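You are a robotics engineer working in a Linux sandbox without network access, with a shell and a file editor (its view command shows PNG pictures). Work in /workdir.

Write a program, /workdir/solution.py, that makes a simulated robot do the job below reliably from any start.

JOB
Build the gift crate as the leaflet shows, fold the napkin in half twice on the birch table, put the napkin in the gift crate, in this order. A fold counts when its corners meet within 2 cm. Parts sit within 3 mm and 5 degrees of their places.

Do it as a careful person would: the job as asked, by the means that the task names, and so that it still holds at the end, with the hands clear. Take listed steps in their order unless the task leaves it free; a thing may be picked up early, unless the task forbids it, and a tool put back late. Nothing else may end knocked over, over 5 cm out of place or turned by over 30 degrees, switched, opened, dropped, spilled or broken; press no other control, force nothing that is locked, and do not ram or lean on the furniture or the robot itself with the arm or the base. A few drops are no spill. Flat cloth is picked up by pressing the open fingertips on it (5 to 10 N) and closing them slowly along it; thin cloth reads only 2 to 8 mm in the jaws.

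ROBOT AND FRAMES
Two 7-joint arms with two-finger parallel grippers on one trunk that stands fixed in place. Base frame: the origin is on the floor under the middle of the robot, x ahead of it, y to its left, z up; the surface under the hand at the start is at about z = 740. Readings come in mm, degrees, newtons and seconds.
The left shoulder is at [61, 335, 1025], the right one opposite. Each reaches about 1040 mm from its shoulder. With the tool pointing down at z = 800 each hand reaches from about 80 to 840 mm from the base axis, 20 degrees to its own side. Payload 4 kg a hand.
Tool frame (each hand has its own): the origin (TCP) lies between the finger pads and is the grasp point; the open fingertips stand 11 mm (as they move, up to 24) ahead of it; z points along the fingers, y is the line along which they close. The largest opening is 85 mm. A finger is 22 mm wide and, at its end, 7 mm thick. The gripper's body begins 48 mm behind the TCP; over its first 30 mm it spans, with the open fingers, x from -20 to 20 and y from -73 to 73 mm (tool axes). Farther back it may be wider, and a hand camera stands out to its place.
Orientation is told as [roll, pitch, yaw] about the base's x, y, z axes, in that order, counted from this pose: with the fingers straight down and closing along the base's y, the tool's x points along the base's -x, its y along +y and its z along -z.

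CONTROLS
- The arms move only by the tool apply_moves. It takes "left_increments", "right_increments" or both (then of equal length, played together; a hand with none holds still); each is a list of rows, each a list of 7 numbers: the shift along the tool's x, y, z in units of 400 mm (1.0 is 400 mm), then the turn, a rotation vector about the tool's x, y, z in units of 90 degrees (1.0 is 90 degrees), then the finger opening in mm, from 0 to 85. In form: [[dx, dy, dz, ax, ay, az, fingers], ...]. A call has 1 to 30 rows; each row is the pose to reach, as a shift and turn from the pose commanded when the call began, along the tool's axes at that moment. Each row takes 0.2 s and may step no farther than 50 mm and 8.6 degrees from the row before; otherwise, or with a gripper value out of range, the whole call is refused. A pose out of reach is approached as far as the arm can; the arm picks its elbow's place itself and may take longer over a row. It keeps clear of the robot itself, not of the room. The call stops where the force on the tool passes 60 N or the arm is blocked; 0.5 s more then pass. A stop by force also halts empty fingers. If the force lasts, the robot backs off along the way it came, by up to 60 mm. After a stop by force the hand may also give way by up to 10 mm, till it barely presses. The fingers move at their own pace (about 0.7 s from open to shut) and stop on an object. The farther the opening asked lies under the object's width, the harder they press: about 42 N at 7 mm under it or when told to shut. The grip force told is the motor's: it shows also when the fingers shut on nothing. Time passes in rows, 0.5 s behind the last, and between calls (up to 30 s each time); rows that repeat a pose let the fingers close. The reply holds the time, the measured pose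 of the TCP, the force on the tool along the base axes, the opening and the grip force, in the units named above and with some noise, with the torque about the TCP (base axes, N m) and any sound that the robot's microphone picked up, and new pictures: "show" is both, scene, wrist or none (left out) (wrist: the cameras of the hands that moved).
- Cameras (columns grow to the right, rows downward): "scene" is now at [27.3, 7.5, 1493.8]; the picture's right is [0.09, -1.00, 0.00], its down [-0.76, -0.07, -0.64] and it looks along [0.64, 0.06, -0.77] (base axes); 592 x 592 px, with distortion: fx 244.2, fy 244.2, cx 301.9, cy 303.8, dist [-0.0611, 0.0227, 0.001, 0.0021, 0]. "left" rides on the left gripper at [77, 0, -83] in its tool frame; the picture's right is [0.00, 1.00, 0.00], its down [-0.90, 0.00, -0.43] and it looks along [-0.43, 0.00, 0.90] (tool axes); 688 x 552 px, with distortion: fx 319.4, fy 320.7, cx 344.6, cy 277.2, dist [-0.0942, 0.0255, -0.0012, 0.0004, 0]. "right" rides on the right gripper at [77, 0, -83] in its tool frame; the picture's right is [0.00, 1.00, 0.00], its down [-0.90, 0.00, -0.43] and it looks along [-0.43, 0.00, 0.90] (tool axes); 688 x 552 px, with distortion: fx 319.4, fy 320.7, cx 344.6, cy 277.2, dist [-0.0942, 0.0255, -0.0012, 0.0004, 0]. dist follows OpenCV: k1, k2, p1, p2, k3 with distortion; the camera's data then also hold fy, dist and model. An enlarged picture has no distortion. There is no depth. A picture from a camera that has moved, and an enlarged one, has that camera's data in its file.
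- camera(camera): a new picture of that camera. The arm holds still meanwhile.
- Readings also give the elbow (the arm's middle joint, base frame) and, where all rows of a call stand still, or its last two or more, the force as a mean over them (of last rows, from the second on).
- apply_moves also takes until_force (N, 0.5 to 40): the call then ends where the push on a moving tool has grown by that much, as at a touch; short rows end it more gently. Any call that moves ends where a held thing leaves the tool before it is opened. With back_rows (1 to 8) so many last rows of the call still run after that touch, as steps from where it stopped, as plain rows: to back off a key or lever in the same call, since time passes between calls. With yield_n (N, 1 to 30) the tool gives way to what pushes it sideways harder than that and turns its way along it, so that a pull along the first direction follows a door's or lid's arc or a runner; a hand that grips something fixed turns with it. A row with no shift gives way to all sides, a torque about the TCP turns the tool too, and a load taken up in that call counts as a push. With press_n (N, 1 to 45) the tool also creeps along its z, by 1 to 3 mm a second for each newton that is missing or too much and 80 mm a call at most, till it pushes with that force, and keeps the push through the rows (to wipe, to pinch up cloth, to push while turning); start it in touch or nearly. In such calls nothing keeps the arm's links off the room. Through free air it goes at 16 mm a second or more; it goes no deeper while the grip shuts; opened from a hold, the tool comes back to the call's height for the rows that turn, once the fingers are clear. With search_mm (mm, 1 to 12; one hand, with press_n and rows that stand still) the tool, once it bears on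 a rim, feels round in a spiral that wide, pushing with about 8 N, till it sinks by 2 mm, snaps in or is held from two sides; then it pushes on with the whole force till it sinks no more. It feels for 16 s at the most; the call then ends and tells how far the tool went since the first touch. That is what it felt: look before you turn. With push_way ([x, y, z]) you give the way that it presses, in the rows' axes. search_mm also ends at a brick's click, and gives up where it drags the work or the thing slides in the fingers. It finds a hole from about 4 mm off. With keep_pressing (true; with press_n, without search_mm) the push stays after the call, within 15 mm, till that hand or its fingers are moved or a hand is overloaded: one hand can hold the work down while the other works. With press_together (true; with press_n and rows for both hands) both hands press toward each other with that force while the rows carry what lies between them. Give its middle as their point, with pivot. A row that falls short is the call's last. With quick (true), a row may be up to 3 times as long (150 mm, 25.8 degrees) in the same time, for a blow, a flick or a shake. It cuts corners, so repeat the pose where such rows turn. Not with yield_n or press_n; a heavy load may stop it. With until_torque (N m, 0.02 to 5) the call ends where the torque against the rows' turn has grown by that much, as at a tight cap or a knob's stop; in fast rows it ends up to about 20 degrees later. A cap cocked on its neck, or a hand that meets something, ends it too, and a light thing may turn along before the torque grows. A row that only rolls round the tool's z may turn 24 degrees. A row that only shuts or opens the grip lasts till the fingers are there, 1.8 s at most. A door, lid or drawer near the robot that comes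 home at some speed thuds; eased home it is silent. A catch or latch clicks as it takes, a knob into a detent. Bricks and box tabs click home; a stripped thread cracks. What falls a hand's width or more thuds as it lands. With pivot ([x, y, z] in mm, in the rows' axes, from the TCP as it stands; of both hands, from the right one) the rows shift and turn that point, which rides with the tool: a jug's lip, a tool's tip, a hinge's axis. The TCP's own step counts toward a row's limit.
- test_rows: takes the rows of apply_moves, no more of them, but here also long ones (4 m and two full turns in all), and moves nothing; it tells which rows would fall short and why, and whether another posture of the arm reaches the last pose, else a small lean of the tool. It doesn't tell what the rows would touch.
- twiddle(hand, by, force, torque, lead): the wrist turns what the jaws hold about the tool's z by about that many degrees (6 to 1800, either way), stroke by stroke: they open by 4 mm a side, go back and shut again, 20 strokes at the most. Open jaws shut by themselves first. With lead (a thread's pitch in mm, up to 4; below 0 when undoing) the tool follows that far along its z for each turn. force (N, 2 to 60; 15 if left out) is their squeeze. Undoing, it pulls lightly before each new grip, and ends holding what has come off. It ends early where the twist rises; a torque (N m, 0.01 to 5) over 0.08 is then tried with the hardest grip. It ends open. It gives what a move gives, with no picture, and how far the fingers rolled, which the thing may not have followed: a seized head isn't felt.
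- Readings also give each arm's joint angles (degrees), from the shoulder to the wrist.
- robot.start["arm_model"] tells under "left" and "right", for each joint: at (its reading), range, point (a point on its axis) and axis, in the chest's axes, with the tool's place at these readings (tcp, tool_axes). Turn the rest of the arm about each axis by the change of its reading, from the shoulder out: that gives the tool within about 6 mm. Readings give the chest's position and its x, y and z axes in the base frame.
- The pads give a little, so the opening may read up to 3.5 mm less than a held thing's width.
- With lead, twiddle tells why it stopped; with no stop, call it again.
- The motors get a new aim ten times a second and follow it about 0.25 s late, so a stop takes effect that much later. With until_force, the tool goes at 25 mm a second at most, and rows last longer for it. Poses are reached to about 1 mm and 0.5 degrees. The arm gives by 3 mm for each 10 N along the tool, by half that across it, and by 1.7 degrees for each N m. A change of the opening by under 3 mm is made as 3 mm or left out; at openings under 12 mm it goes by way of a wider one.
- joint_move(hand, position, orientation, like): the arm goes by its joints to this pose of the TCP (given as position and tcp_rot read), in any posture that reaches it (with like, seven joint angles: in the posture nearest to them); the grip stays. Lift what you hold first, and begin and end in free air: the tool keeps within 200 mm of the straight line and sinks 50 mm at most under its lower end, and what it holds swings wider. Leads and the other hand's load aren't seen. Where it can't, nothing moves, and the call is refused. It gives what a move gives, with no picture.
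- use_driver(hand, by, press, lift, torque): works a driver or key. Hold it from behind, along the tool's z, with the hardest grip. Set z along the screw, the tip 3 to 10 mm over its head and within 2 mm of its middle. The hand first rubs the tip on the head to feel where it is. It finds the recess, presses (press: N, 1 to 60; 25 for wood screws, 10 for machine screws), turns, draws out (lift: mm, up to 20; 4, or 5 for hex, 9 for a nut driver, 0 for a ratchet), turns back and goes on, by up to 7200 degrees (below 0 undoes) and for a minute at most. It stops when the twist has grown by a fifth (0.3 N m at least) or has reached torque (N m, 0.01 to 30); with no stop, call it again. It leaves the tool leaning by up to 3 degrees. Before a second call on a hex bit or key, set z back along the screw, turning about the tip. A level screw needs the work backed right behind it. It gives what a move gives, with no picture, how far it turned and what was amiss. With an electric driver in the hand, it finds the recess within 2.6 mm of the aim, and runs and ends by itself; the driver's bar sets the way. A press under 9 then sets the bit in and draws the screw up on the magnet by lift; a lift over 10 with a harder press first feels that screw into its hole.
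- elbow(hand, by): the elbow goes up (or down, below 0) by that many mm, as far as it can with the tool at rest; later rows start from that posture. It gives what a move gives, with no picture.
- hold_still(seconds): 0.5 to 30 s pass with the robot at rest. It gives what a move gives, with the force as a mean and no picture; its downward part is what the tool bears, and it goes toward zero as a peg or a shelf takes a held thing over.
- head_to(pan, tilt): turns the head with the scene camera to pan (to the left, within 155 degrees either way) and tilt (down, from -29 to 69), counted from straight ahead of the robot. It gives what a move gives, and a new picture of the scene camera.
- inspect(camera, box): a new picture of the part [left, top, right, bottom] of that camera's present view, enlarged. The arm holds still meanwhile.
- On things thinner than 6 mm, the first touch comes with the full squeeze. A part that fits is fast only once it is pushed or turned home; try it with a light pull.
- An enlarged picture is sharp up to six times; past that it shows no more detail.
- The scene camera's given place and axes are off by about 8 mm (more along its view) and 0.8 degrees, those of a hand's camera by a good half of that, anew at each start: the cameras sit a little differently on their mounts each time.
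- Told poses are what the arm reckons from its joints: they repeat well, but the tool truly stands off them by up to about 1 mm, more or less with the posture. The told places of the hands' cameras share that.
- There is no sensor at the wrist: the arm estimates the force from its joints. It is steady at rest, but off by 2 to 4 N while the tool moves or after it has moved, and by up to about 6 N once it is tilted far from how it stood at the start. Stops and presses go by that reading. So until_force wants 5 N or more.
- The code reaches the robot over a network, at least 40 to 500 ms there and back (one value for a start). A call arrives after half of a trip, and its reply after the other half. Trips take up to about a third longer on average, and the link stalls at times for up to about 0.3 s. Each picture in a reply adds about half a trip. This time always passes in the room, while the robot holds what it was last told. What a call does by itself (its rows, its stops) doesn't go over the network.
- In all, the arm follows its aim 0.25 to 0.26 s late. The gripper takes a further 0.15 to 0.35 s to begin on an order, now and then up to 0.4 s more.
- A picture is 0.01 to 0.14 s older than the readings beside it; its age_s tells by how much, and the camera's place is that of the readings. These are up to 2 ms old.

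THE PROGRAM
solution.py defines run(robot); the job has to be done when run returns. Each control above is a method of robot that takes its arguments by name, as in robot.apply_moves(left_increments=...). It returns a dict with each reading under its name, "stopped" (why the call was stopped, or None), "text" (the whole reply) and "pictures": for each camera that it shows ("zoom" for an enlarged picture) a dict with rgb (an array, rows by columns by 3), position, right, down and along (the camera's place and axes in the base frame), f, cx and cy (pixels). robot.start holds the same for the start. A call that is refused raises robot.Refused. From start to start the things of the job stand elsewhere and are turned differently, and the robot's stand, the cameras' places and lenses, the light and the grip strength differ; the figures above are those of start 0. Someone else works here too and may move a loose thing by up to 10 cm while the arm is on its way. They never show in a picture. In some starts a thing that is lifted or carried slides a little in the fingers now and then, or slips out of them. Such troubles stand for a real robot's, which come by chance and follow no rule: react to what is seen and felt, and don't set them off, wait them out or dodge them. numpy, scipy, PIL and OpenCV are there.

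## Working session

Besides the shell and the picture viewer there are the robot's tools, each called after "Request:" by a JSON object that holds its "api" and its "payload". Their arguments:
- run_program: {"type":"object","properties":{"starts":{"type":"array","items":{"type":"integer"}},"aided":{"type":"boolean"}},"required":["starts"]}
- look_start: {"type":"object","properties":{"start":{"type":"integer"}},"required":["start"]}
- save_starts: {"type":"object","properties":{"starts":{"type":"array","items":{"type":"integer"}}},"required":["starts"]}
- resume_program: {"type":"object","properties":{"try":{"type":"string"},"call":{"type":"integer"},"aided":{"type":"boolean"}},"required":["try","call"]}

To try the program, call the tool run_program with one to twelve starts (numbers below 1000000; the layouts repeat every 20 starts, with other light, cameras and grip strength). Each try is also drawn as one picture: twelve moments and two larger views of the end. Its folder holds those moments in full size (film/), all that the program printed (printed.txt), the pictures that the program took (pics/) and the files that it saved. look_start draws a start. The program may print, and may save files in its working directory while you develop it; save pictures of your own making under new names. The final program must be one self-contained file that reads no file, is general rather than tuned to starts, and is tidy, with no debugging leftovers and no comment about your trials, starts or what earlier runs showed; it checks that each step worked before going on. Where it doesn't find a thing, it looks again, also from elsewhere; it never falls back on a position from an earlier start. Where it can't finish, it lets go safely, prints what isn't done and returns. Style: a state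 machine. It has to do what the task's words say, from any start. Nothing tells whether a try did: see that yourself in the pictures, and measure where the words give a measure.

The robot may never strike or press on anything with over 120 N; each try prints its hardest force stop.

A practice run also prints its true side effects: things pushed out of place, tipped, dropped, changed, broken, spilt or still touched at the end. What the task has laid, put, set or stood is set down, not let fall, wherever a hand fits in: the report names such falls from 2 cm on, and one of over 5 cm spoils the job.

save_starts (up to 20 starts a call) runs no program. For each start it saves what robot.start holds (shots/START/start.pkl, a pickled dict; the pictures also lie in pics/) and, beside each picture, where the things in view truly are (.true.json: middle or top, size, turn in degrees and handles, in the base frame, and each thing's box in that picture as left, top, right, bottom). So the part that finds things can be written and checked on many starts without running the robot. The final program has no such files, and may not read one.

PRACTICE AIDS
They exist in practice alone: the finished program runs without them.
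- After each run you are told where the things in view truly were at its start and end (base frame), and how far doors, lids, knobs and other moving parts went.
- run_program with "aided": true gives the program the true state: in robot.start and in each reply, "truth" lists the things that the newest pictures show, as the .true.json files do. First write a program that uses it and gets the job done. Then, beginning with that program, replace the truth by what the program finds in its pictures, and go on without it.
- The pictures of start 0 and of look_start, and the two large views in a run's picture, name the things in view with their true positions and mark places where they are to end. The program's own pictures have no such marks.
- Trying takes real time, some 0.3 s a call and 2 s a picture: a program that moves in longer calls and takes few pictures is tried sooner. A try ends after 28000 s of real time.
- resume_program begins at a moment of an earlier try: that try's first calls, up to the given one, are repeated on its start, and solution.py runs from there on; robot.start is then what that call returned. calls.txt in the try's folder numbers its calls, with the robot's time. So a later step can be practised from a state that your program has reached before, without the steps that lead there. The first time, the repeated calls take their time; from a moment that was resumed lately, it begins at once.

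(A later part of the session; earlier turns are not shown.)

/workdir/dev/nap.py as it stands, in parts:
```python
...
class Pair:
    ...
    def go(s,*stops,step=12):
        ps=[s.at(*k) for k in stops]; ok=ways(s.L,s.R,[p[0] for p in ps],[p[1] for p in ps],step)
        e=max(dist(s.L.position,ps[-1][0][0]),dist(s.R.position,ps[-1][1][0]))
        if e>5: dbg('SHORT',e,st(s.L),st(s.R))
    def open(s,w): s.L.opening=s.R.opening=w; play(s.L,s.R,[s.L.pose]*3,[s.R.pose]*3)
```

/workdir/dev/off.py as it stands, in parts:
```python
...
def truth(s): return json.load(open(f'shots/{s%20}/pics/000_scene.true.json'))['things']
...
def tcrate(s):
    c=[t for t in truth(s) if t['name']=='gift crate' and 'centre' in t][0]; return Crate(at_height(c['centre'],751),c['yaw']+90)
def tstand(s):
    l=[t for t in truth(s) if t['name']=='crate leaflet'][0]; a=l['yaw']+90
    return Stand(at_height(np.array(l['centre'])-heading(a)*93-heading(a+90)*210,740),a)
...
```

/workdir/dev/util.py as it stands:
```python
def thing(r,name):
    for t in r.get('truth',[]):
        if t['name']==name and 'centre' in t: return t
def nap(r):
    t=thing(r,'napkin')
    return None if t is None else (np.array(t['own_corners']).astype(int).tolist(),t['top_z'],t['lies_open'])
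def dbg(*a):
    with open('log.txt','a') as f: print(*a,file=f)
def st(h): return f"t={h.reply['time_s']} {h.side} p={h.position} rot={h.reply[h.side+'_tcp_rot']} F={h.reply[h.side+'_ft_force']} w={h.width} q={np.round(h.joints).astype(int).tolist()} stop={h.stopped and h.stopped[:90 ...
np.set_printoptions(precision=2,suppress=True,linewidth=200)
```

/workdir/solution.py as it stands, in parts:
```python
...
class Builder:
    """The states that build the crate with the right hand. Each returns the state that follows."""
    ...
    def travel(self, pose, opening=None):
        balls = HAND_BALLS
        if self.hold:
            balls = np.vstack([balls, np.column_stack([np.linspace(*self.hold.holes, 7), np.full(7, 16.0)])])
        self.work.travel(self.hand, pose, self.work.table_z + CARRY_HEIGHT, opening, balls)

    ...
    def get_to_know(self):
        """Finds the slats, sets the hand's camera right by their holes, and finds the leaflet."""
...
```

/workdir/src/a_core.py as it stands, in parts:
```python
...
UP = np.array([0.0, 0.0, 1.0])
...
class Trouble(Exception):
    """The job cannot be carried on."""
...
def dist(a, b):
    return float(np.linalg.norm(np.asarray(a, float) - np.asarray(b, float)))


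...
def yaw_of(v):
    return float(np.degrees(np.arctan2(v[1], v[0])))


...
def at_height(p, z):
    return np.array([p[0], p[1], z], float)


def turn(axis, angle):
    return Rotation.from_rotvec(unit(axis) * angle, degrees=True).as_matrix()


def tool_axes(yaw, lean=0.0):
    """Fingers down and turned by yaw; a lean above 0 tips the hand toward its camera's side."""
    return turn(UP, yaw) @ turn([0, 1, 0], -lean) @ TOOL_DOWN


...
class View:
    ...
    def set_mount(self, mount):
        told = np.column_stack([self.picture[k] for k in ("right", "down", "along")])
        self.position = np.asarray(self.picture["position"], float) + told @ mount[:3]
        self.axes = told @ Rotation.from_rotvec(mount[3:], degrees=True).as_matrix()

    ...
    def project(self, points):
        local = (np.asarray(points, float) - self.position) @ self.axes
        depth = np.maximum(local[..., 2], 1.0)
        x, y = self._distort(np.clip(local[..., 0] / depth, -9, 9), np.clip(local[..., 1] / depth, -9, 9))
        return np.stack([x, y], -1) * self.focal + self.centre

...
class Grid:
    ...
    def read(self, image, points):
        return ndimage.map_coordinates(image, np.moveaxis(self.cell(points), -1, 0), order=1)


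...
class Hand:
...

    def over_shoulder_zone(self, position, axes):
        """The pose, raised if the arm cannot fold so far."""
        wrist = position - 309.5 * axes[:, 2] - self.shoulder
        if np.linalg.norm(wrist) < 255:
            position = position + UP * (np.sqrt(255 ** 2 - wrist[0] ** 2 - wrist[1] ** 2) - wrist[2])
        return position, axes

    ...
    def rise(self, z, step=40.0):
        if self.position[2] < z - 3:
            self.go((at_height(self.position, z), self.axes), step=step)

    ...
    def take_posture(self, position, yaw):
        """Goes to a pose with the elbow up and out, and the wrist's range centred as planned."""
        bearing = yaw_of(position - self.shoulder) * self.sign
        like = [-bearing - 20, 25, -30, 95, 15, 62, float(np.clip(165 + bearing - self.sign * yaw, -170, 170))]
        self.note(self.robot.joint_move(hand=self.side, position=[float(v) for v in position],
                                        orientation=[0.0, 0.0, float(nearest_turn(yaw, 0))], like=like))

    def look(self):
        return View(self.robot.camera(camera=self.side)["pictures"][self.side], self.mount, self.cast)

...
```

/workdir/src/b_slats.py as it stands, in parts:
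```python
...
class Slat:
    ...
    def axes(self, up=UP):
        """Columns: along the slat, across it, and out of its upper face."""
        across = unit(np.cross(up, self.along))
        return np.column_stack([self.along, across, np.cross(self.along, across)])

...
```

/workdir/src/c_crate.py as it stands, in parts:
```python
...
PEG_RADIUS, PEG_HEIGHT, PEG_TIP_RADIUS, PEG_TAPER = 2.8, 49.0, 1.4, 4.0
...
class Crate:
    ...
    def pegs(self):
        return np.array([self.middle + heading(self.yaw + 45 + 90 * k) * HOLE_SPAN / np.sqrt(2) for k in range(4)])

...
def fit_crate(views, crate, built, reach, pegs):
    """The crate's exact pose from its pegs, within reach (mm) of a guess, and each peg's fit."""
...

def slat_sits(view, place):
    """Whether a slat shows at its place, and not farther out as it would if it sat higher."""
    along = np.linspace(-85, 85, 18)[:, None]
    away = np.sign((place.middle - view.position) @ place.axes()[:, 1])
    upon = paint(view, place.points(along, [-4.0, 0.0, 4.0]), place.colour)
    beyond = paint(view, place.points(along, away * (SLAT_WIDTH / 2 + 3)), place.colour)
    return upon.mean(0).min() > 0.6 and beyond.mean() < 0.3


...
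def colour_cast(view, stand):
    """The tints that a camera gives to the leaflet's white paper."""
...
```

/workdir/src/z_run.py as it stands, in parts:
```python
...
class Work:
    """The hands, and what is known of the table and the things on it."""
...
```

```bash
cd /workdir; for f in e11 e12 e13 e14 e15 e16; do echo "#### $f"; cat dev/$f.py; done; python3 -c "
import json
t=json.load(open('shots/0/pics/000_scene.true.json'))
for x in t['things']: print(x)
"
```

```text
#### e11
def run(robot):
    L=Hand(robot,'left'); R=Hand(robot,'right')
    C=np.array(thing(robot.start,'napkin')['own_corners']); c=C.mean(0); a=yaw_of(C[2]-C[1]+C[3]-C[0])
    ex,ey=heading(a),heading(a+90)
    R.rise(1060); R.take_posture(np.array([400,-100,1000.]),-90)
    L.rise(1060); L.take_posture(np.array([450,380,1060.]),90)
    ax=tool_axes(a+180)
    snatch(L,C[0]+ex*12-ey*6,ax,56,760)
    L.go((tz(L,790),ax),step=15); hzoom(L,(170,140,520,420)); dbg(corners(robot)[0],tip(L))
    g=C[0]-ex*85+ey*25
    L.go(P(at_height(g,790),ax),P(at_height(g,745),ax),step=15); dbg(corners(robot)[0],tip(L))
    L.grip(60); L.go((tz(L,900),ax)); L.look(); C=corners(robot); dbg(C)
    pinch(L,C[1]+ex*24+ey*38,ax,60,ztop=762)
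    L.go((tz(L,796),ax),step=15)
    goal=np.array([400,220,796.])
    L.go(P(goal,ax),step=15); L.go((tz(L,744),ax),step=15)
    L.grip(60); L.go((tz(L,900),ax)); 
    survey(L,(520,260,1040))
#### e12
MODE='b'; W=40; LEAN=0
def run(robot):
    L=Hand(robot,'left'); R=Hand(robot,'right')
    C=corners(robot); e=flat(C[0]-C[1]); n=np.cross(e,UP); a=yaw_of(n)
    side,edge={'a':(W/2+6,14),'b':(14,W/2+6),'d':(26,26)}[MODE]
    yl,yr={'a':(180,-180),'b':(90,-90),'d':(135,-135)}[MODE]
    L.go((np.array([430,500,950.]),tool_axes(yl+a)))
    pinch(R,C[1]+e*side+n*edge,tool_axes(yr+a),W,dw=2,ztop=745); R.go((tz(R,750),R.axes),step=15)
    C=corners(robot)
    pinch(L,C[0]-e*side+n*edge,tool_axes(yl+a),W,dw=2,ztop=745); L.go((tz(L,750),L.axes),step=15)
    hzoom(L,(170,140,520,420)); hzoom(R,(170,140,520,420)); dbg(corners(robot),tip(L),tip(R))
    xf,yc=560,270; d=dist(tip(L),tip(R))-20
    def at(x,z,d,tilt=0,out=0): 
        return [P([x,yc+d/2,z],turn([0,1,0],tilt)@tool_axes(yl))],[P([x,yc-d/2,z],turn([0,1,0],tilt)@turn([1,0,0],out)@tool_axes(yr))]
    ways(L,R,*at(420,900,d,0,10)); ways(L,R,*at(480,1050,d,0,15))
    play(L,R,*[[at(480,1050,d+2.5*k,0,15)[i][0] for k in range(1,25)] for i in (0,1)],until_force=6); d=dist(tip(L),tip(R))-4; dbg('taut',d)
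    ways(L,R,*at(xf+20,1040,d,0,20)); robot.hold_still(seconds=1); dbg(corners(robot)); spy(robot,[540,270,900],120)
    ways(L,R,*at(xf-40,995,d,0,15),15); ways(L,R,*at(340,790,d,0),15); ways(L,R,*at(305,760,d,0),15)
    dbg(st(L));dbg(st(R)); C=corners(robot); dbg(C); spy(robot,[420,270,760],120)
    xf=(C[2,0]+C[3,0])/2; yc=(C[2,1]+C[3,1])/2; xe=xf-46
    ways(L,R,*at(xf-200,850,d,0),15); ways(L,R,*at(xf-130,850,d,0),15);  ways(L,R,*at(xe,756,d,0),15)
    dbg(corners(robot)); spy(robot,[480,270,760],90)
    L.opening=R.opening=60; play(L,R,[L.pose]*3,[R.pose]*3); dbg(corners(robot))
    ways(L,R,*at(xe,900,d,0),15); dbg(corners(robot))
    R.go((np.array([400,-100,1000.]),tool_axes(-90)))
    survey(L,(480,230,1000))
#### e13
def run(robot):
    L=Hand(robot,'left'); R=Hand(robot,'right'); L.opening=R.opening=0
    yc=280; d=238; yl,yr=180,-180
    def at(x,z,d=d,tilt=0,out=0): 
        return [P([x,yc+d/2,z],turn([0,1,0],tilt)@tool_axes(yl))],[P([x,yc-d/2,z],turn([0,1,0],tilt)@turn([1,0,0],out)@tool_axes(yr))]
    ways(L,R,*at(260,1050),15); robot.hold_still(seconds=1); dbg(corners(robot)); spy(robot,[300,270,900],150)
    ways(L,R,*at(270,1020),12); ways(L,R,*at(360,985,out=5),12); dbg(corners(robot)); ways(L,R,*at(500,850,out=5),15)
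    C=corners(robot); dbg(C); spy(robot,[420,270,760],120); L.look(); R.look()
    xf=(C[2,0]+C[3,0])/2; yc=(C[2,1]+C[3,1])/2; xe=xf+16
    ways(L,R,*at(xe+20,775),15); ways(L,R,*at(xe,752),10)
    dbg(corners(robot),tip(L),tip(R)); spy(robot,[420,270,760],90)
    spread(L,heading(90)); spread(R,heading(-90)); dbg(corners(robot))
    ways(L,R,*at(xe,900,d+50),15); dbg(corners(robot))
    R.go((np.array([400,-100,1000.]),tool_axes(-90)))
    survey(L,(430,230,1000))
#### e14
def run(robot):
    L=Hand(robot,'left'); R=Hand(robot,'right')
    C=corners(robot); m=(C[2]+C[3])/2; e=flat(C[3]-C[2]); n=np.cross(e,UP); a=yaw_of(n); W=44
    L.go((np.array([500,450,950.]),tool_axes(180)))
    R.go((np.array([360,200,900.]),tool_axes(0))); dbg(st(R))
    pinch(R,m+n*22,tool_axes(a),W,dw=2,ztop=748); R.go((tz(R,748),R.axes),step=15); hzoom(R,(170,140,520,420)); dbg(st(R))
    pinch(L,m+n*140,tool_axes(a+180,12),W,dw=2,ztop=748); L.go((tz(L,748),L.axes),step=15); hzoom(L,(170,140,520,420)); dbg(st(L))
    dbg(corners(robot)); spy(robot,[420,270,760],110)
    l,r=tip(L),tip(R); al,ar=L.axes,R.axes
    def at(dy,z): return [P(at_height(l+e*dy,z),al)],[P(at_height(r+e*dy,z),ar)]
    ways(L,R,*at(0,820),12); dbg(corners(robot)); ways(L,R,*at(0,910),12); robot.hold_still(seconds=1); dbg(corners(robot),L.width,R.width); spy(robot,[420,270,850],110)
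    ways(L,R,*at(60,895),12); ways(L,R,*at(0,865),12); ways(L,R,*at(-105,760),12); ways(L,R,*at(-120,748),12); dbg(corners(robot)); spy(robot,[420,270,760],110)
    L.opening=R.opening=40; play(L,R,[L.pose]*3,[R.pose]*3); ways(L,R,*at(-120,880),15); dbg(corners(robot))
    R.go((np.array([400,-100,1000.]),tool_axes(-90)))
    survey(L,(430,230,950))
#### e15
def run(robot):
    L=Hand(robot,'left'); R=Hand(robot,'right'); L.opening=R.opening=0
    yc=300; d=288; yl,yr=90,-90
    def at(x,z,d=d,tilt=0,out=0): 
        return [P([x,yc+d/2,z],turn([0,1,0],tilt)@tool_axes(yl))],[P([x,yc-d/2,z],turn([0,1,0],tilt)@turn([1,0,0],out)@tool_axes(yr))]
    ways(L,R,*at(250,1040),15); ways(L,R,*at(260,1020),12); ways(L,R,*at(350,985,out=5),12); ways(L,R,*at(550,780,out=5),15); ways(L,R,*at(580,765,out=5),15)
    L.opening=R.opening=50; play(L,R,[L.pose]*3,[R.pose]*3); ways(L,R,*at(560,900),15)
    R.go((np.array([400,-100,1000.]),tool_axes(-90))); survey(L,(430,260,1020))
    C=corners(robot); e=flat(C[3]-C[2]); n=np.cross(e,UP); a=yaw_of(n); dbg(C,dist(C[2],C[3]))
    pinch2(L,R,C[3]+n*160-e*16,tool_axes(a+90),C[2]+n*160+e*16,tool_axes(a-90))
    dbg(corners(robot)); d=dist(tip(L),tip(R)); x=tip(L)[0]
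    ways(L,R,*at(x,820,d),12); ways(L,R,*at(x,910,d),12); ways(L,R,*at(300,900,d),12); dbg(corners(robot)); spy(robot,[330,270,850],130)
    ways(L,R,*at(305,885,d),12); ways(L,R,*at(365,858,d),12); ways(L,R,*at(470,760,d),12); ways(L,R,*at(490,748,d),12); dbg(corners(robot))
    L.opening=R.opening=40; play(L,R,[L.pose]*3,[R.pose]*3); ways(L,R,*at(490,880,d),15); dbg(corners(robot))
    R.go((np.array([400,-100,1000.]),tool_axes(-90))); survey(L,(430,260,1000))
    C=corners(robot); m=C.mean(0); e=flat(C[3]-C[2]); n=np.cross(e,UP); a=yaw_of(n)
    L.go((np.array([500,450,950.]),tool_axes(180))); R.go((np.array([360,200,900.]),tool_axes(0)))
    pinch2(L,R,m+n*138,tool_axes(a+180,10),m+n*18,tool_axes(a))
    dbg(corners(robot)); l,r=tip(L),tip(R); al,ar=L.axes,R.axes
    def at(dy,z): return [P(at_height(l+e*dy,z),al)],[P(at_height(r+e*dy,z),ar)]
    ways(L,R,*at(0,820),12); ways(L,R,*at(0,910),12); dbg(corners(robot),L.width,R.width)
    ways(L,R,*at(40,895),12); ways(L,R,*at(-20,865),12); ways(L,R,*at(-115,762),12); ways(L,R,*at(-130,750),12); dbg(corners(robot))
    L.opening=R.opening=40; play(L,R,[L.pose]*3,[R.pose]*3); ways(L,R,*at(-130,880),15); C=corners(robot); dbg(C,spreadof(C))
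    R.go((np.array([400,-100,1000.]),tool_axes(-90)))
    survey(L,(430,230,950))
#### e16
def run(robot):
    L=Hand(robot,'left'); R=Hand(robot,'right')
    C=cs(robot); m=C.mean(0); e=flat(C[3]-C[2]); n=np.cross(e,UP); a=yaw_of(n)
    L.go((np.array([500,450,950.]),tool_axes(180))); R.go((np.array([360,200,900.]),tool_axes(-180)))
    pinch2(L,R,m+n*152,tool_axes(a+180,10),m+n*16,tool_axes(a-180,-15))
    cs(robot); p=Pair(L,R); c=p.c
    p.go((at_height(c,830),),(at_height(c,915),)); cs(robot,'hang'); dbg(L.width,R.width)
    p.go(*[(at_height(c+(np.array([260,240,0])-c)*t,915),p.a+(90-p.a)*t,15*t) for t in np.arange(1,7)/6],step=20); cs(robot,'turned'); spy(robot,[260,240,840],110)
    p.go(([225,240,915],90,20),([225,240,860],90,20)); cs(robot,'over edge')
    p.go(([320,240,845],90,20)); cs(robot); spy(robot,[300,240,800],110)
    p.go(([440,240,765],90,20),([480,240,750],90,20)); cs(robot); dbg(L.width,R.width)
    p.open(40); p.go(([500,240,880],90,10)); cs(robot)
    R.go((np.array([400,-100,1000.]),tool_axes(-90)))
    survey(L,(430,230,950))
{'name': 'gift crate', 'centre': [453.0, -53.0, 770.0], 'size': [236.0, 236.0, 60.0], 'yaw': -102.0, 'tilt': 0, 'foot_top_z': [740.0, 800.0], 'box': [286, 309, 369, 391]}
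{'name': 'purple slat', 'centre': [298.0, -368.0, 752.0], 'size': [235.0, 14.0, 9.0], 'yaw': -90.0, 'tilt': 0, 'foot_top_z': [748.0, 757.0], 'box': [396, 394, 477, 407]}
{'name': 'purple slat', 'centre': [334.0, -370.0, 752.0], 'size': [235.0, 14.0, 9.0], 'yaw': -90.0, 'tilt': 0, 'foot_top_z': [748.0, 757.0], 'box': [395, 382, 473, 394]}
{'name': 'orange slat', 'centre': [511.0, -368.0, 752.0], 'size': [235.0, 14.0, 9.0], 'yaw': -90.0, 'tilt': 0, 'foot_top_z': [748.0, 757.0], 'box': [386, 334, 455, 344]}
{'name': 'orange slat', 'centre': [547.0, -370.0, 752.0], 'size': [235.0, 14.0, 9.0], 'yaw': -90.0, 'tilt': 0, 'foot_top_z': [748.0, 757.0], 'box': [385, 326, 451, 335]}
{'name': 'purple slat', 'centre': [369.0, -372.0, 752.0], 'size': [235.0, 14.0, 9.0], 'yaw': -90.0, 'tilt': 0, 'foot_top_z': [748.0, 757.0], 'box': [393, 371, 470, 383]}
{'name': 'purple slat', 'centre': [405.0, -368.0, 752.0], 'size': [235.0, 14.0, 9.0], 'yaw': -90.0, 'tilt': 0, 'foot_top_z': [748.0, 757.0], 'box': [391, 361, 465, 372]}
{'name': 'orange slat', 'centre': [582.0, -372.0, 752.0], 'size': [235.0, 14.0, 9.0], 'yaw': -90.0, 'tilt': 0, 'foot_top_z': [748.0, 757.0], 'box': [384, 318, 449, 327]}
{'name': 'orange slat', 'centre': [780.0, -375.0, 744.0], 'size': [235.0, 14.0, 9.0], 'yaw': -71.0, 'tilt': 0, 'foot_top_z': [740.0, 749.0], 'box': [380, 281, 424, 293]}
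{'name': 'purple slat', 'centre': [440.0, -370.0, 752.0], 'size': [235.0, 14.0, 9.0], 'yaw': -90.0, 'tilt': 0, 'foot_top_z': [748.0, 757.0], 'box': [389, 352, 462, 362]}
{'name': 'purple slat', 'centre': [476.0, -372.0, 752.0], 'size': [235.0, 14.0, 9.0], 'yaw': -90.0, 'tilt': 0, 'foot_top_z': [748.0, 757.0], 'box': [389, 343, 459, 353]}
{'name': 'napkin', 'centre': [671.0, 378.0, 759.0], 'corners': [[576.0, 305.0, 756.0], [726.0, 270.0, 745.0], [768.0, 447.0, 745.0], [612.0, 483.0, 745.0]], 'top_z': 795.0, 'own_corners': [[612.0, 483.0, 745.0], [576.0, 305.0, 756.0], [726.0, 270.0, 745.0], [768.0, 447.0, 745.0]], 'lies_open': 0.3, 'box': [193, 277, 253, 312]}
{'name': 'birch table', 'top': [548.0, 50.0, 740.0], 'size': [1170.0, 580.0], 'yaw': -90.0}
{'name': 'gift crate', 'top': [453.0, -53.0, 751.0], 'size': [192.0, 192.0], 'yaw': -102.0}
{'name': 'crate leaflet', 'centre': [725.0, 7.0, 873.0], 'size': [420.0, 193.0, 265.0], 'yaw': -91.0, 'tilt': 0, 'foot_top_z': [740.0, 1005.0], 'box': [261, 226, 382, 312]}
{'name': 'slat board', 'centre': [458.0, -370.0, 744.0], 'size': [256.0, 344.0, 8.0], 'yaw': -90.0, 'tilt': 0, 'foot_top_z': [740.0, 748.0], 'box': [379, 312, 481, 410]}
```

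View /workdir/start0/pics/000_scene.png

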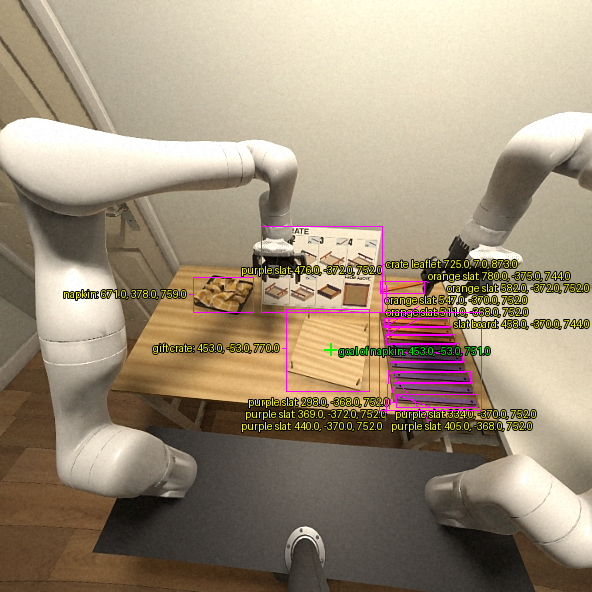

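```bash
cd /workdir; cat dev/m.py; for r in 020 026 027; do ls runs/${r}_start0/pics/*left.png; done; python3 dev/m.py v/a.png 2 688 $(ls runs/020_start0/pics/*left.png | tail -2) $(ls runs/026_start0/pics/*left.png | tail -3) $(ls runs/027_start0/pics/*left.png | tail -1)
```

```text
import sys
from PIL import Image, ImageDraw
def mosaic(out,files,cols=3,w=688):
    ims=[Image.open(f).convert('RGB') for f in files]
    ims=[i.resize((w,int(i.size[1]*w/i.size[0])),Image.LANCZOS) for i in ims]
    h=max(i.size[1] for i in ims); rows=(len(ims)+cols-1)//cols
    W=Image.new('RGB',(min(cols,len(ims))*w,rows*h))
    for k,(i,f) in enumerate(zip(ims,files)):
        d=ImageDraw.Draw(i); t=f.split('/'); t=(t[1] if len(t)>2 else '')+' '+t[-1]
        d.rectangle([0,0,6*len(t)+4,12],fill=0); d.text((2,0),t,fill=(255,255,0)); W.paste(i,((k%cols)*w,(k//cols)*h))
    W.save(out)
if __name__=='__main__':
    mosaic(sys.argv[1],sys.argv[4:],int(sys.argv[2]),int(sys.argv[3]))
runs/020_start0/pics/000_left.png
runs/020_start0/pics/017_left.png
runs/020_start0/pics/034_left.png
runs/026_start0/pics/075_left.png
runs/026_start0/pics/112_left.png
runs/026_start0/pics/149_left.png
runs/027_start0/pics/151_left.png
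```

View /workdir/v/a.png

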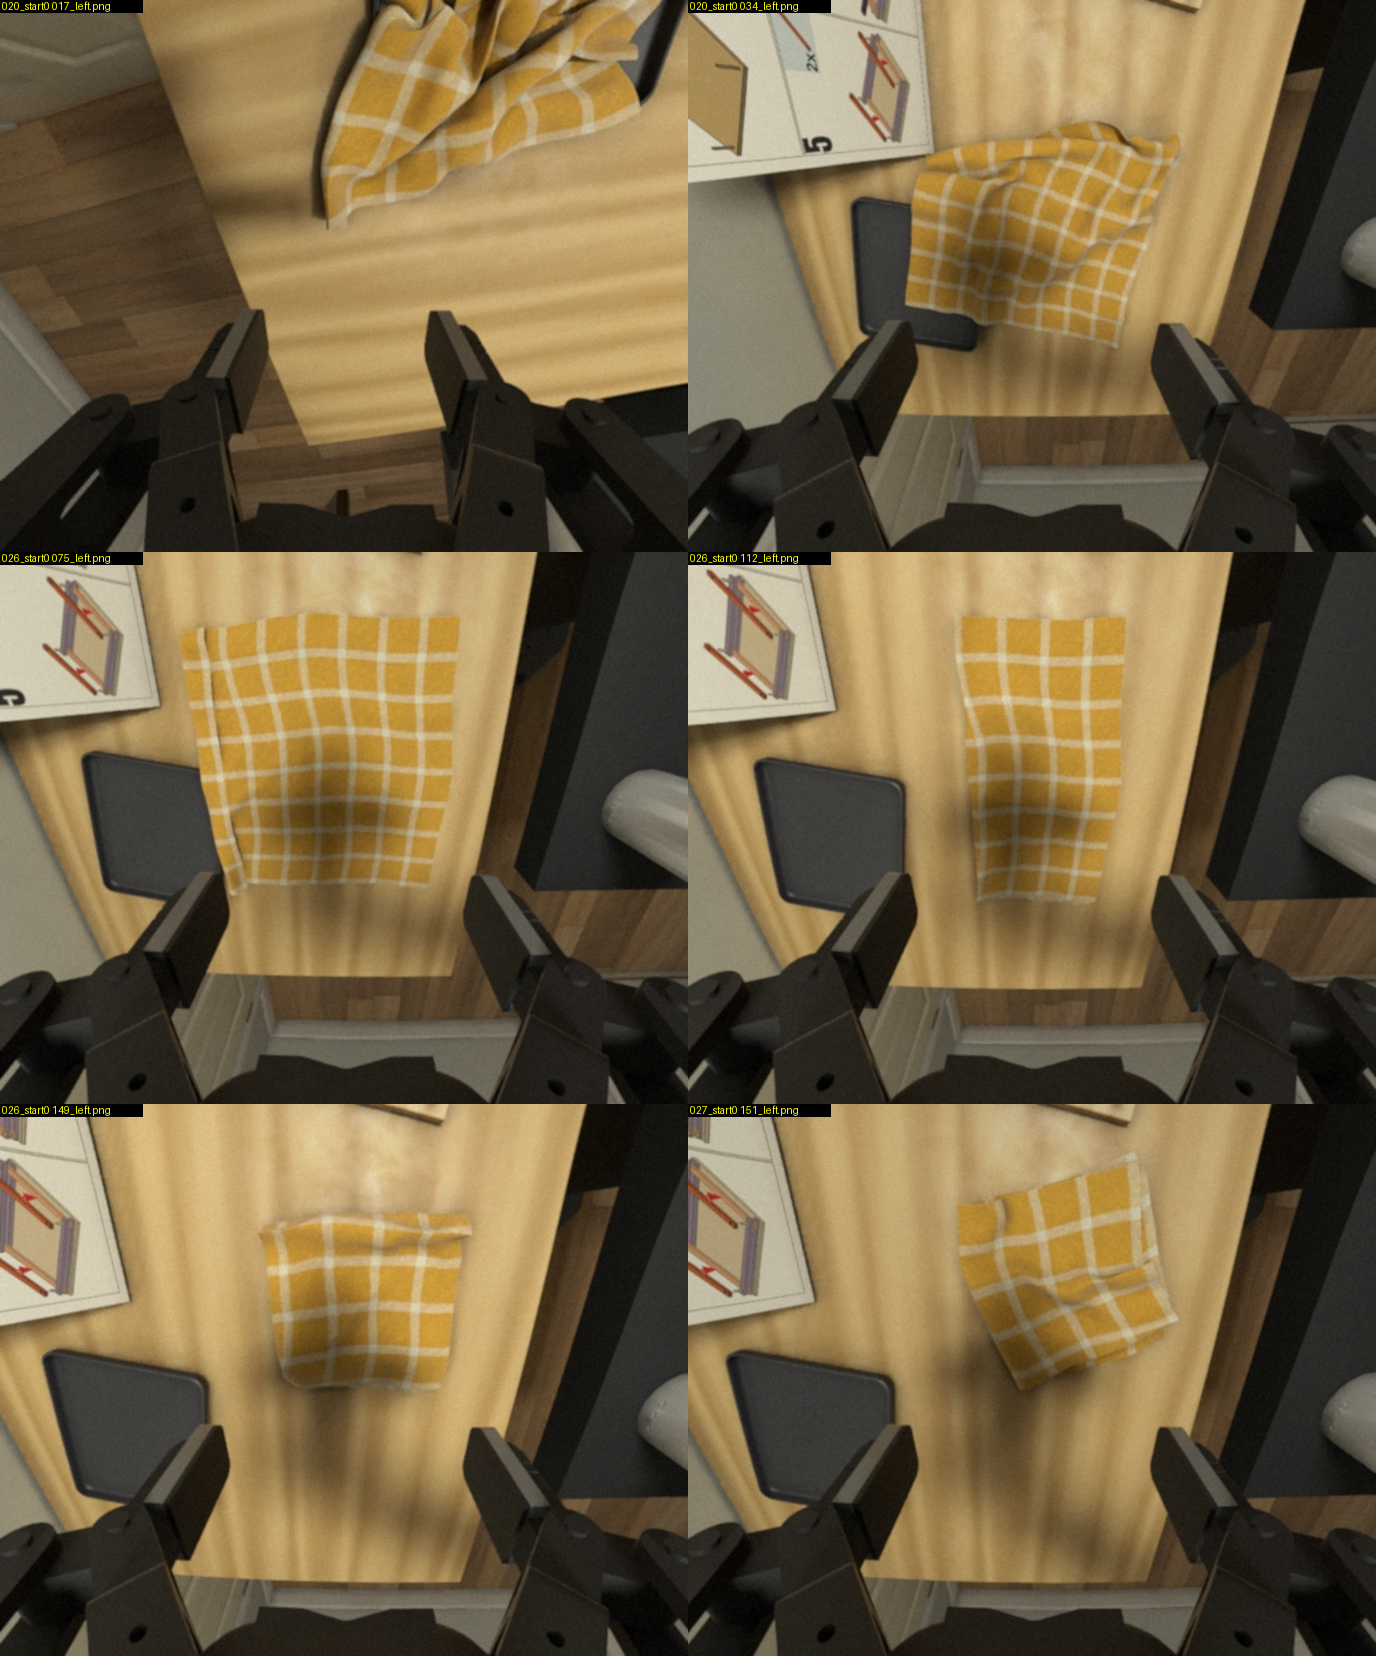

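```bash
cd /workdir; python3 - <<'E'
exec(open('dev/off.py').read())
s=pickle.load(open('shots/0/start.pkl','rb'))
print(s['arm_model']['left']['range'], s['arm_model']['right']['range'])
for k in range(20):
    T=truth(k); tb=[t for t in T if t['name']=='birch table'][0]; n=[t for t in T if t['name']=='napkin'][0]
    c=tcrate(k); st=tstand(k); C=np.array(n['own_corners']); a=yaw_of(C[2]-C[1]+C[3]-C[0]); o=np.array(tb['top'])
    print(k,o[:2],tb['yaw'],'crate',(c.middle-o)[:2],round(c.yaw),'stand',(st.corner+st.axes[:,1]*420-o)[:2].round(),round(yaw_of(st.axes[:,0])),'nap',(C.mean(0)-o)[:2].round(),round(a))
E
grep -n "def calibrate" -A42 src/b_slats.py; grep -n "def paint" -A12 src/b_slats.py
```

```text
[[-175.0, 175.0], [-126.0, 126.0], [-175.0, 175.0], [2.0, 145.0], [-175.0, 175.0], [-117.0, 117.0], [-175.0, 175.0]] [[-175.0, 175.0], [-126.0, 126.0], [-175.0, 175.0], [2.0, 145.0], [-175.0, 175.0], [-117.0, 117.0], [-175.0, 175.0]]
0 [548.  50.] -90.0 crate [ -95. -103.] -12 stand [ 88. 169.] -1 nap [122. 326.] -13
1 [498. 100.] -90.0 crate [ -98. -120.] 17 stand [ 82. 148.] -1 nap [116. 360.] -13
2 [498. 100.] -90.0 crate [ -86. -124.] -12 stand [ 85. 165.] 0 nap [163. 334.] -10
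3 [498.   0.] -90.0 crate [-107. -134.] 6 stand [ 58. 162.] 0 nap [173. 363.] -7
4 [498.   0.] -90.0 crate [-117. -111.] -16 stand [ 81. 159.] 1 nap [ 92. 284.] -3
5 [498.   0.] -90.0 crate [ -94. -109.] 5 stand [ 56. 150.] 2 nap [132. 318.] 25
6 [498. -50.] -90.0 crate [-110. -120.] -20 stand [ 82. 165.] 1 nap [158. 291.] -1
7 [498. -50.] -90.0 crate [ -85. -119.] -10 stand [ 80. 166.] -1 nap [177. 327.] -3
8 [498. 100.] -90.0 crate [ -94. -146.] -2 stand [ 79. 172.] -1 nap [159. 310.] 7
9 [548. -50.] -90.0 crate [ -84. -128.] -6 stand [ 77. 166.] 0 nap [126. 400.] -19
10 [498. -50.] -90.0 crate [ -78. -127.] -8 stand [ 80. 160.] 1 nap [161. 325.] -18
11 [548. -50.] -90.0 crate [ -95. -138.] -4 stand [ 53. 150.] 1 nap [110. 365.] -4
12 [548. -50.] -90.0 crate [ -75. -152.] 3 stand [ 89. 167.] -2 nap [114. 339.] 5
13 [548.  50.] -90.0 crate [-111. -103.] -2 stand [ 84. 169.] -3 nap [152. 354.] -25
14 [598. -50.] -90.0 crate [ -96. -135.] 10 stand [ 79. 157.] -1 nap [160. 315.] 13
15 [548. 100.] -90.0 crate [-115. -124.] 4 stand [ 85. 155.] 0 nap [153. 342.] 18
16 [498. -50.] -90.0 crate [-102. -146.] 4 stand [ 81. 169.] -4 nap [140. 373.] -5
17 [498.   0.] -90.0 crate [ -92. -103.] -3 stand [ 51. 164.] 1 nap [131. 400.] -23
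18 [598. -50.] -90.0 crate [ -90. -144.] -4 stand [ 90. 164.] -4 nap [159. 328.] 11
19 [548.  50.] -90.0 crate [ -97. -109.] 13 stand [ 61. 152.] 3 nap [175. 290.] -12
120:def calibrate(views, slats):
121-    """The camera's mount error and the holes' true places, from the same holes seen from several poses."""
122-    guesses = np.array([hole for slat in slats for hole in slat.holes])
123-    colours = [slat.colour for slat in slats for _ in slat.holes]
124-    mount, places = np.zeros(6), guesses.copy()
125-    for reach in (12, 4):
126-        seen = [(v, h, see_hole(view, colours[h], places[h], reach))
127-                for v, view in enumerate(views) for h in range(len(places))]
128-        seen = [entry for entry in seen if entry[2] is not None]
129-        in_view, of_hole, pixels = (np.array(column) for column in zip(*seen))
130-
131-        def errors(values):
132-            holes = values[6:].reshape(-1, 3)
133-            missed = np.zeros_like(pixels)
134-            for v, view in enumerate(views):
135-                view.set_mount(values[:6])
136-                missed[in_view == v] = view.project(holes[of_hole[in_view == v]]) - pixels[in_view == v]
137-            spans = np.linalg.norm(holes[::2] - holes[1::2], axis=1) - HOLE_SPAN
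138-            return np.concatenate([missed.ravel(), spans, values[:6] / [8, 8, 8, 1, 1, 1],
139-                                   (holes - guesses).ravel() / 60])
140-
141-        fit = optimize.least_squares(errors, np.concatenate([mount, places.ravel()]), loss="cauchy",
142-                                     f_scale=reach / 6, max_nfev=40)
143-        mount, places = fit.x[:6], fit.x[6:].reshape(-1, 3)
144-        missed = np.linalg.norm(errors(fit.x)[:pixels.size].reshape(-1, 2), axis=1)
145-    good = np.bincount(of_hole[missed < 1.5], minlength=len(places)) >= 3
146-    return mount, places[good]
147-
148-
149-def measure_slat(sightings):
150-    """A slat's exact pose from (view, rough pose in that view) pairs, or None."""
151-    first = sightings[0][1]
152-    seen = []
153-    for view, slat in sightings:
154-        for end, guess in enumerate(slat.holes if slat.along @ first.along > 0 else slat.holes[::-1]):
155-            pixel = see_hole(view, slat.colour, guess, 8)
156-            if pixel is not None:
157-                seen.append((view, end, pixel))
158-    if len(seen) < 3:
159-        return None
160-
161-    def errors(values):
162-        holes = values.reshape(2, 3)
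38:def paint(view, points, colour):
39-    """How surely (0 to 1) the points show a slat's colour."""
40-    red, blue = view.tints(points)
41-    if colour == "purple":
42-        sure = ramp(blue, 0.15, 0.3) * ramp(red, -0.02, 0.08)
43-    else:
44-        sure = ramp(red, 0.34, 0.43) * ramp(blue, -0.18, -0.3)
45-    return sure * view.shows(points)
46-
47-
48-def silhouettes(view, slats):
49-    """The pixels that these slats cover, with a margin."""
50-    mask = np.zeros((view.height, view.width), np.float32)
```

```bash
cd /workdir; python3 - <<'E'
s=open('src/c_crate.py').read()
s=s.replace('''def slat_sits(view, place):''','''def calibrate_on_pegs(views, crate, built):
    """A camera's mount error, from pictures of a crate whose pose is known, and the pegs' fit in the poorest."""
    mount, tips = np.zeros(6), crate.pegs() + UP * PEG_HEIGHT
    for reach in (14, 4, 2):
        seen = [fit_crate([view], crate, built, reach, range(4)) for view in views]
        pixels = [view.project(found.pegs() + UP * PEG_HEIGHT) for view, (found, _) in zip(views, seen)]

        def errors(values):
            for view in views:
                view.set_mount(values)
            missed = [view.project(tips) - found for view, found in zip(views, pixels)]
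            return np.concatenate([np.ravel(missed), values / [16, 16, 16, 2, 2, 2]])

        mount = optimize.least_squares(errors, mount, loss="cauchy", f_scale=reach / 3).x
        errors(mount)
    return mount, min(fits.mean() for _, fits in seen)


def slat_sits(view, place):''')
open('src/c_crate.py','w').write(s)
s=open('src/a_core.py').read()
s=s.replace('''    def over_shoulder_zone(''','''    def within_reach(self, point, axes, ahead=24.0):
        """The pose with this point so far ahead of the TCP, leaning toward or from the shoulder if the arm needs it."""
        hinge = np.cross(UP, self.shoulder - point)
        for lean in sorted(np.arange(-45, 46), key=abs):
            leaning = turn(hinge, lean) @ axes
            if 275 < dist(point - (309.5 + ahead) * leaning[:, 2], self.shoulder) < 700:
                return point - ahead * leaning[:, 2], leaning
        raise Trouble("the napkin is out of reach")

    def over_shoulder_zone(''')
open('src/a_core.py','w').write(s)
E
cat > dev/e17.py <<'E'
def run(robot):
    work = Work(robot); L,R=work.left,work.right
    b = Builder(work, None)
    L.rise(1060); L.go((np.array([400, 420, 1080.0]), tool_axes(40)))
    R.rise(1060); R.take_posture(np.array([450, -380, 1060.0]), -90)
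    b.get_to_know()
    work.travel(R,(np.array([400,-380,1060.]),tool_axes(-90)),900)
    L.take_posture(np.array([430,300,1060.]),90); L.opening=85
    views=[]
    for yaw,d in ((0,200),(90,170),(225,220)):
        work.travel(L,L.within_reach(work.crate.middle+UP*45,tool_axes(yaw),d),900); views.append(L.look())
    L.mount,fit=calibrate_on_pegs(views,work.crate,0); dbg('mount L',L.mount,fit)
    work.travel(L,(np.array([430,work.crate.middle[1]+330,1100.]),tool_axes(90)),900); v=L.look(); L.cast=colour_cast(v,work.stand); dbg('cast',L.cast)
    n=thing(robot.start,'napkin'); c=at_height(n['centre'],760)
    for yaw in (90,180,0):
        work.travel(L,L.within_reach(c,tool_axes(yaw),200),900); L.look()
    dbg(nap(robot.camera(camera='scene')))
E
cat > dev/mk <<'E'
cd /workdir; cat src/*.py dev/util.py dev/nap.py dev/$1.py > solution.py; python3 -c "import solution"
E
bash dev/mk e17
```

```text
(no output)
```

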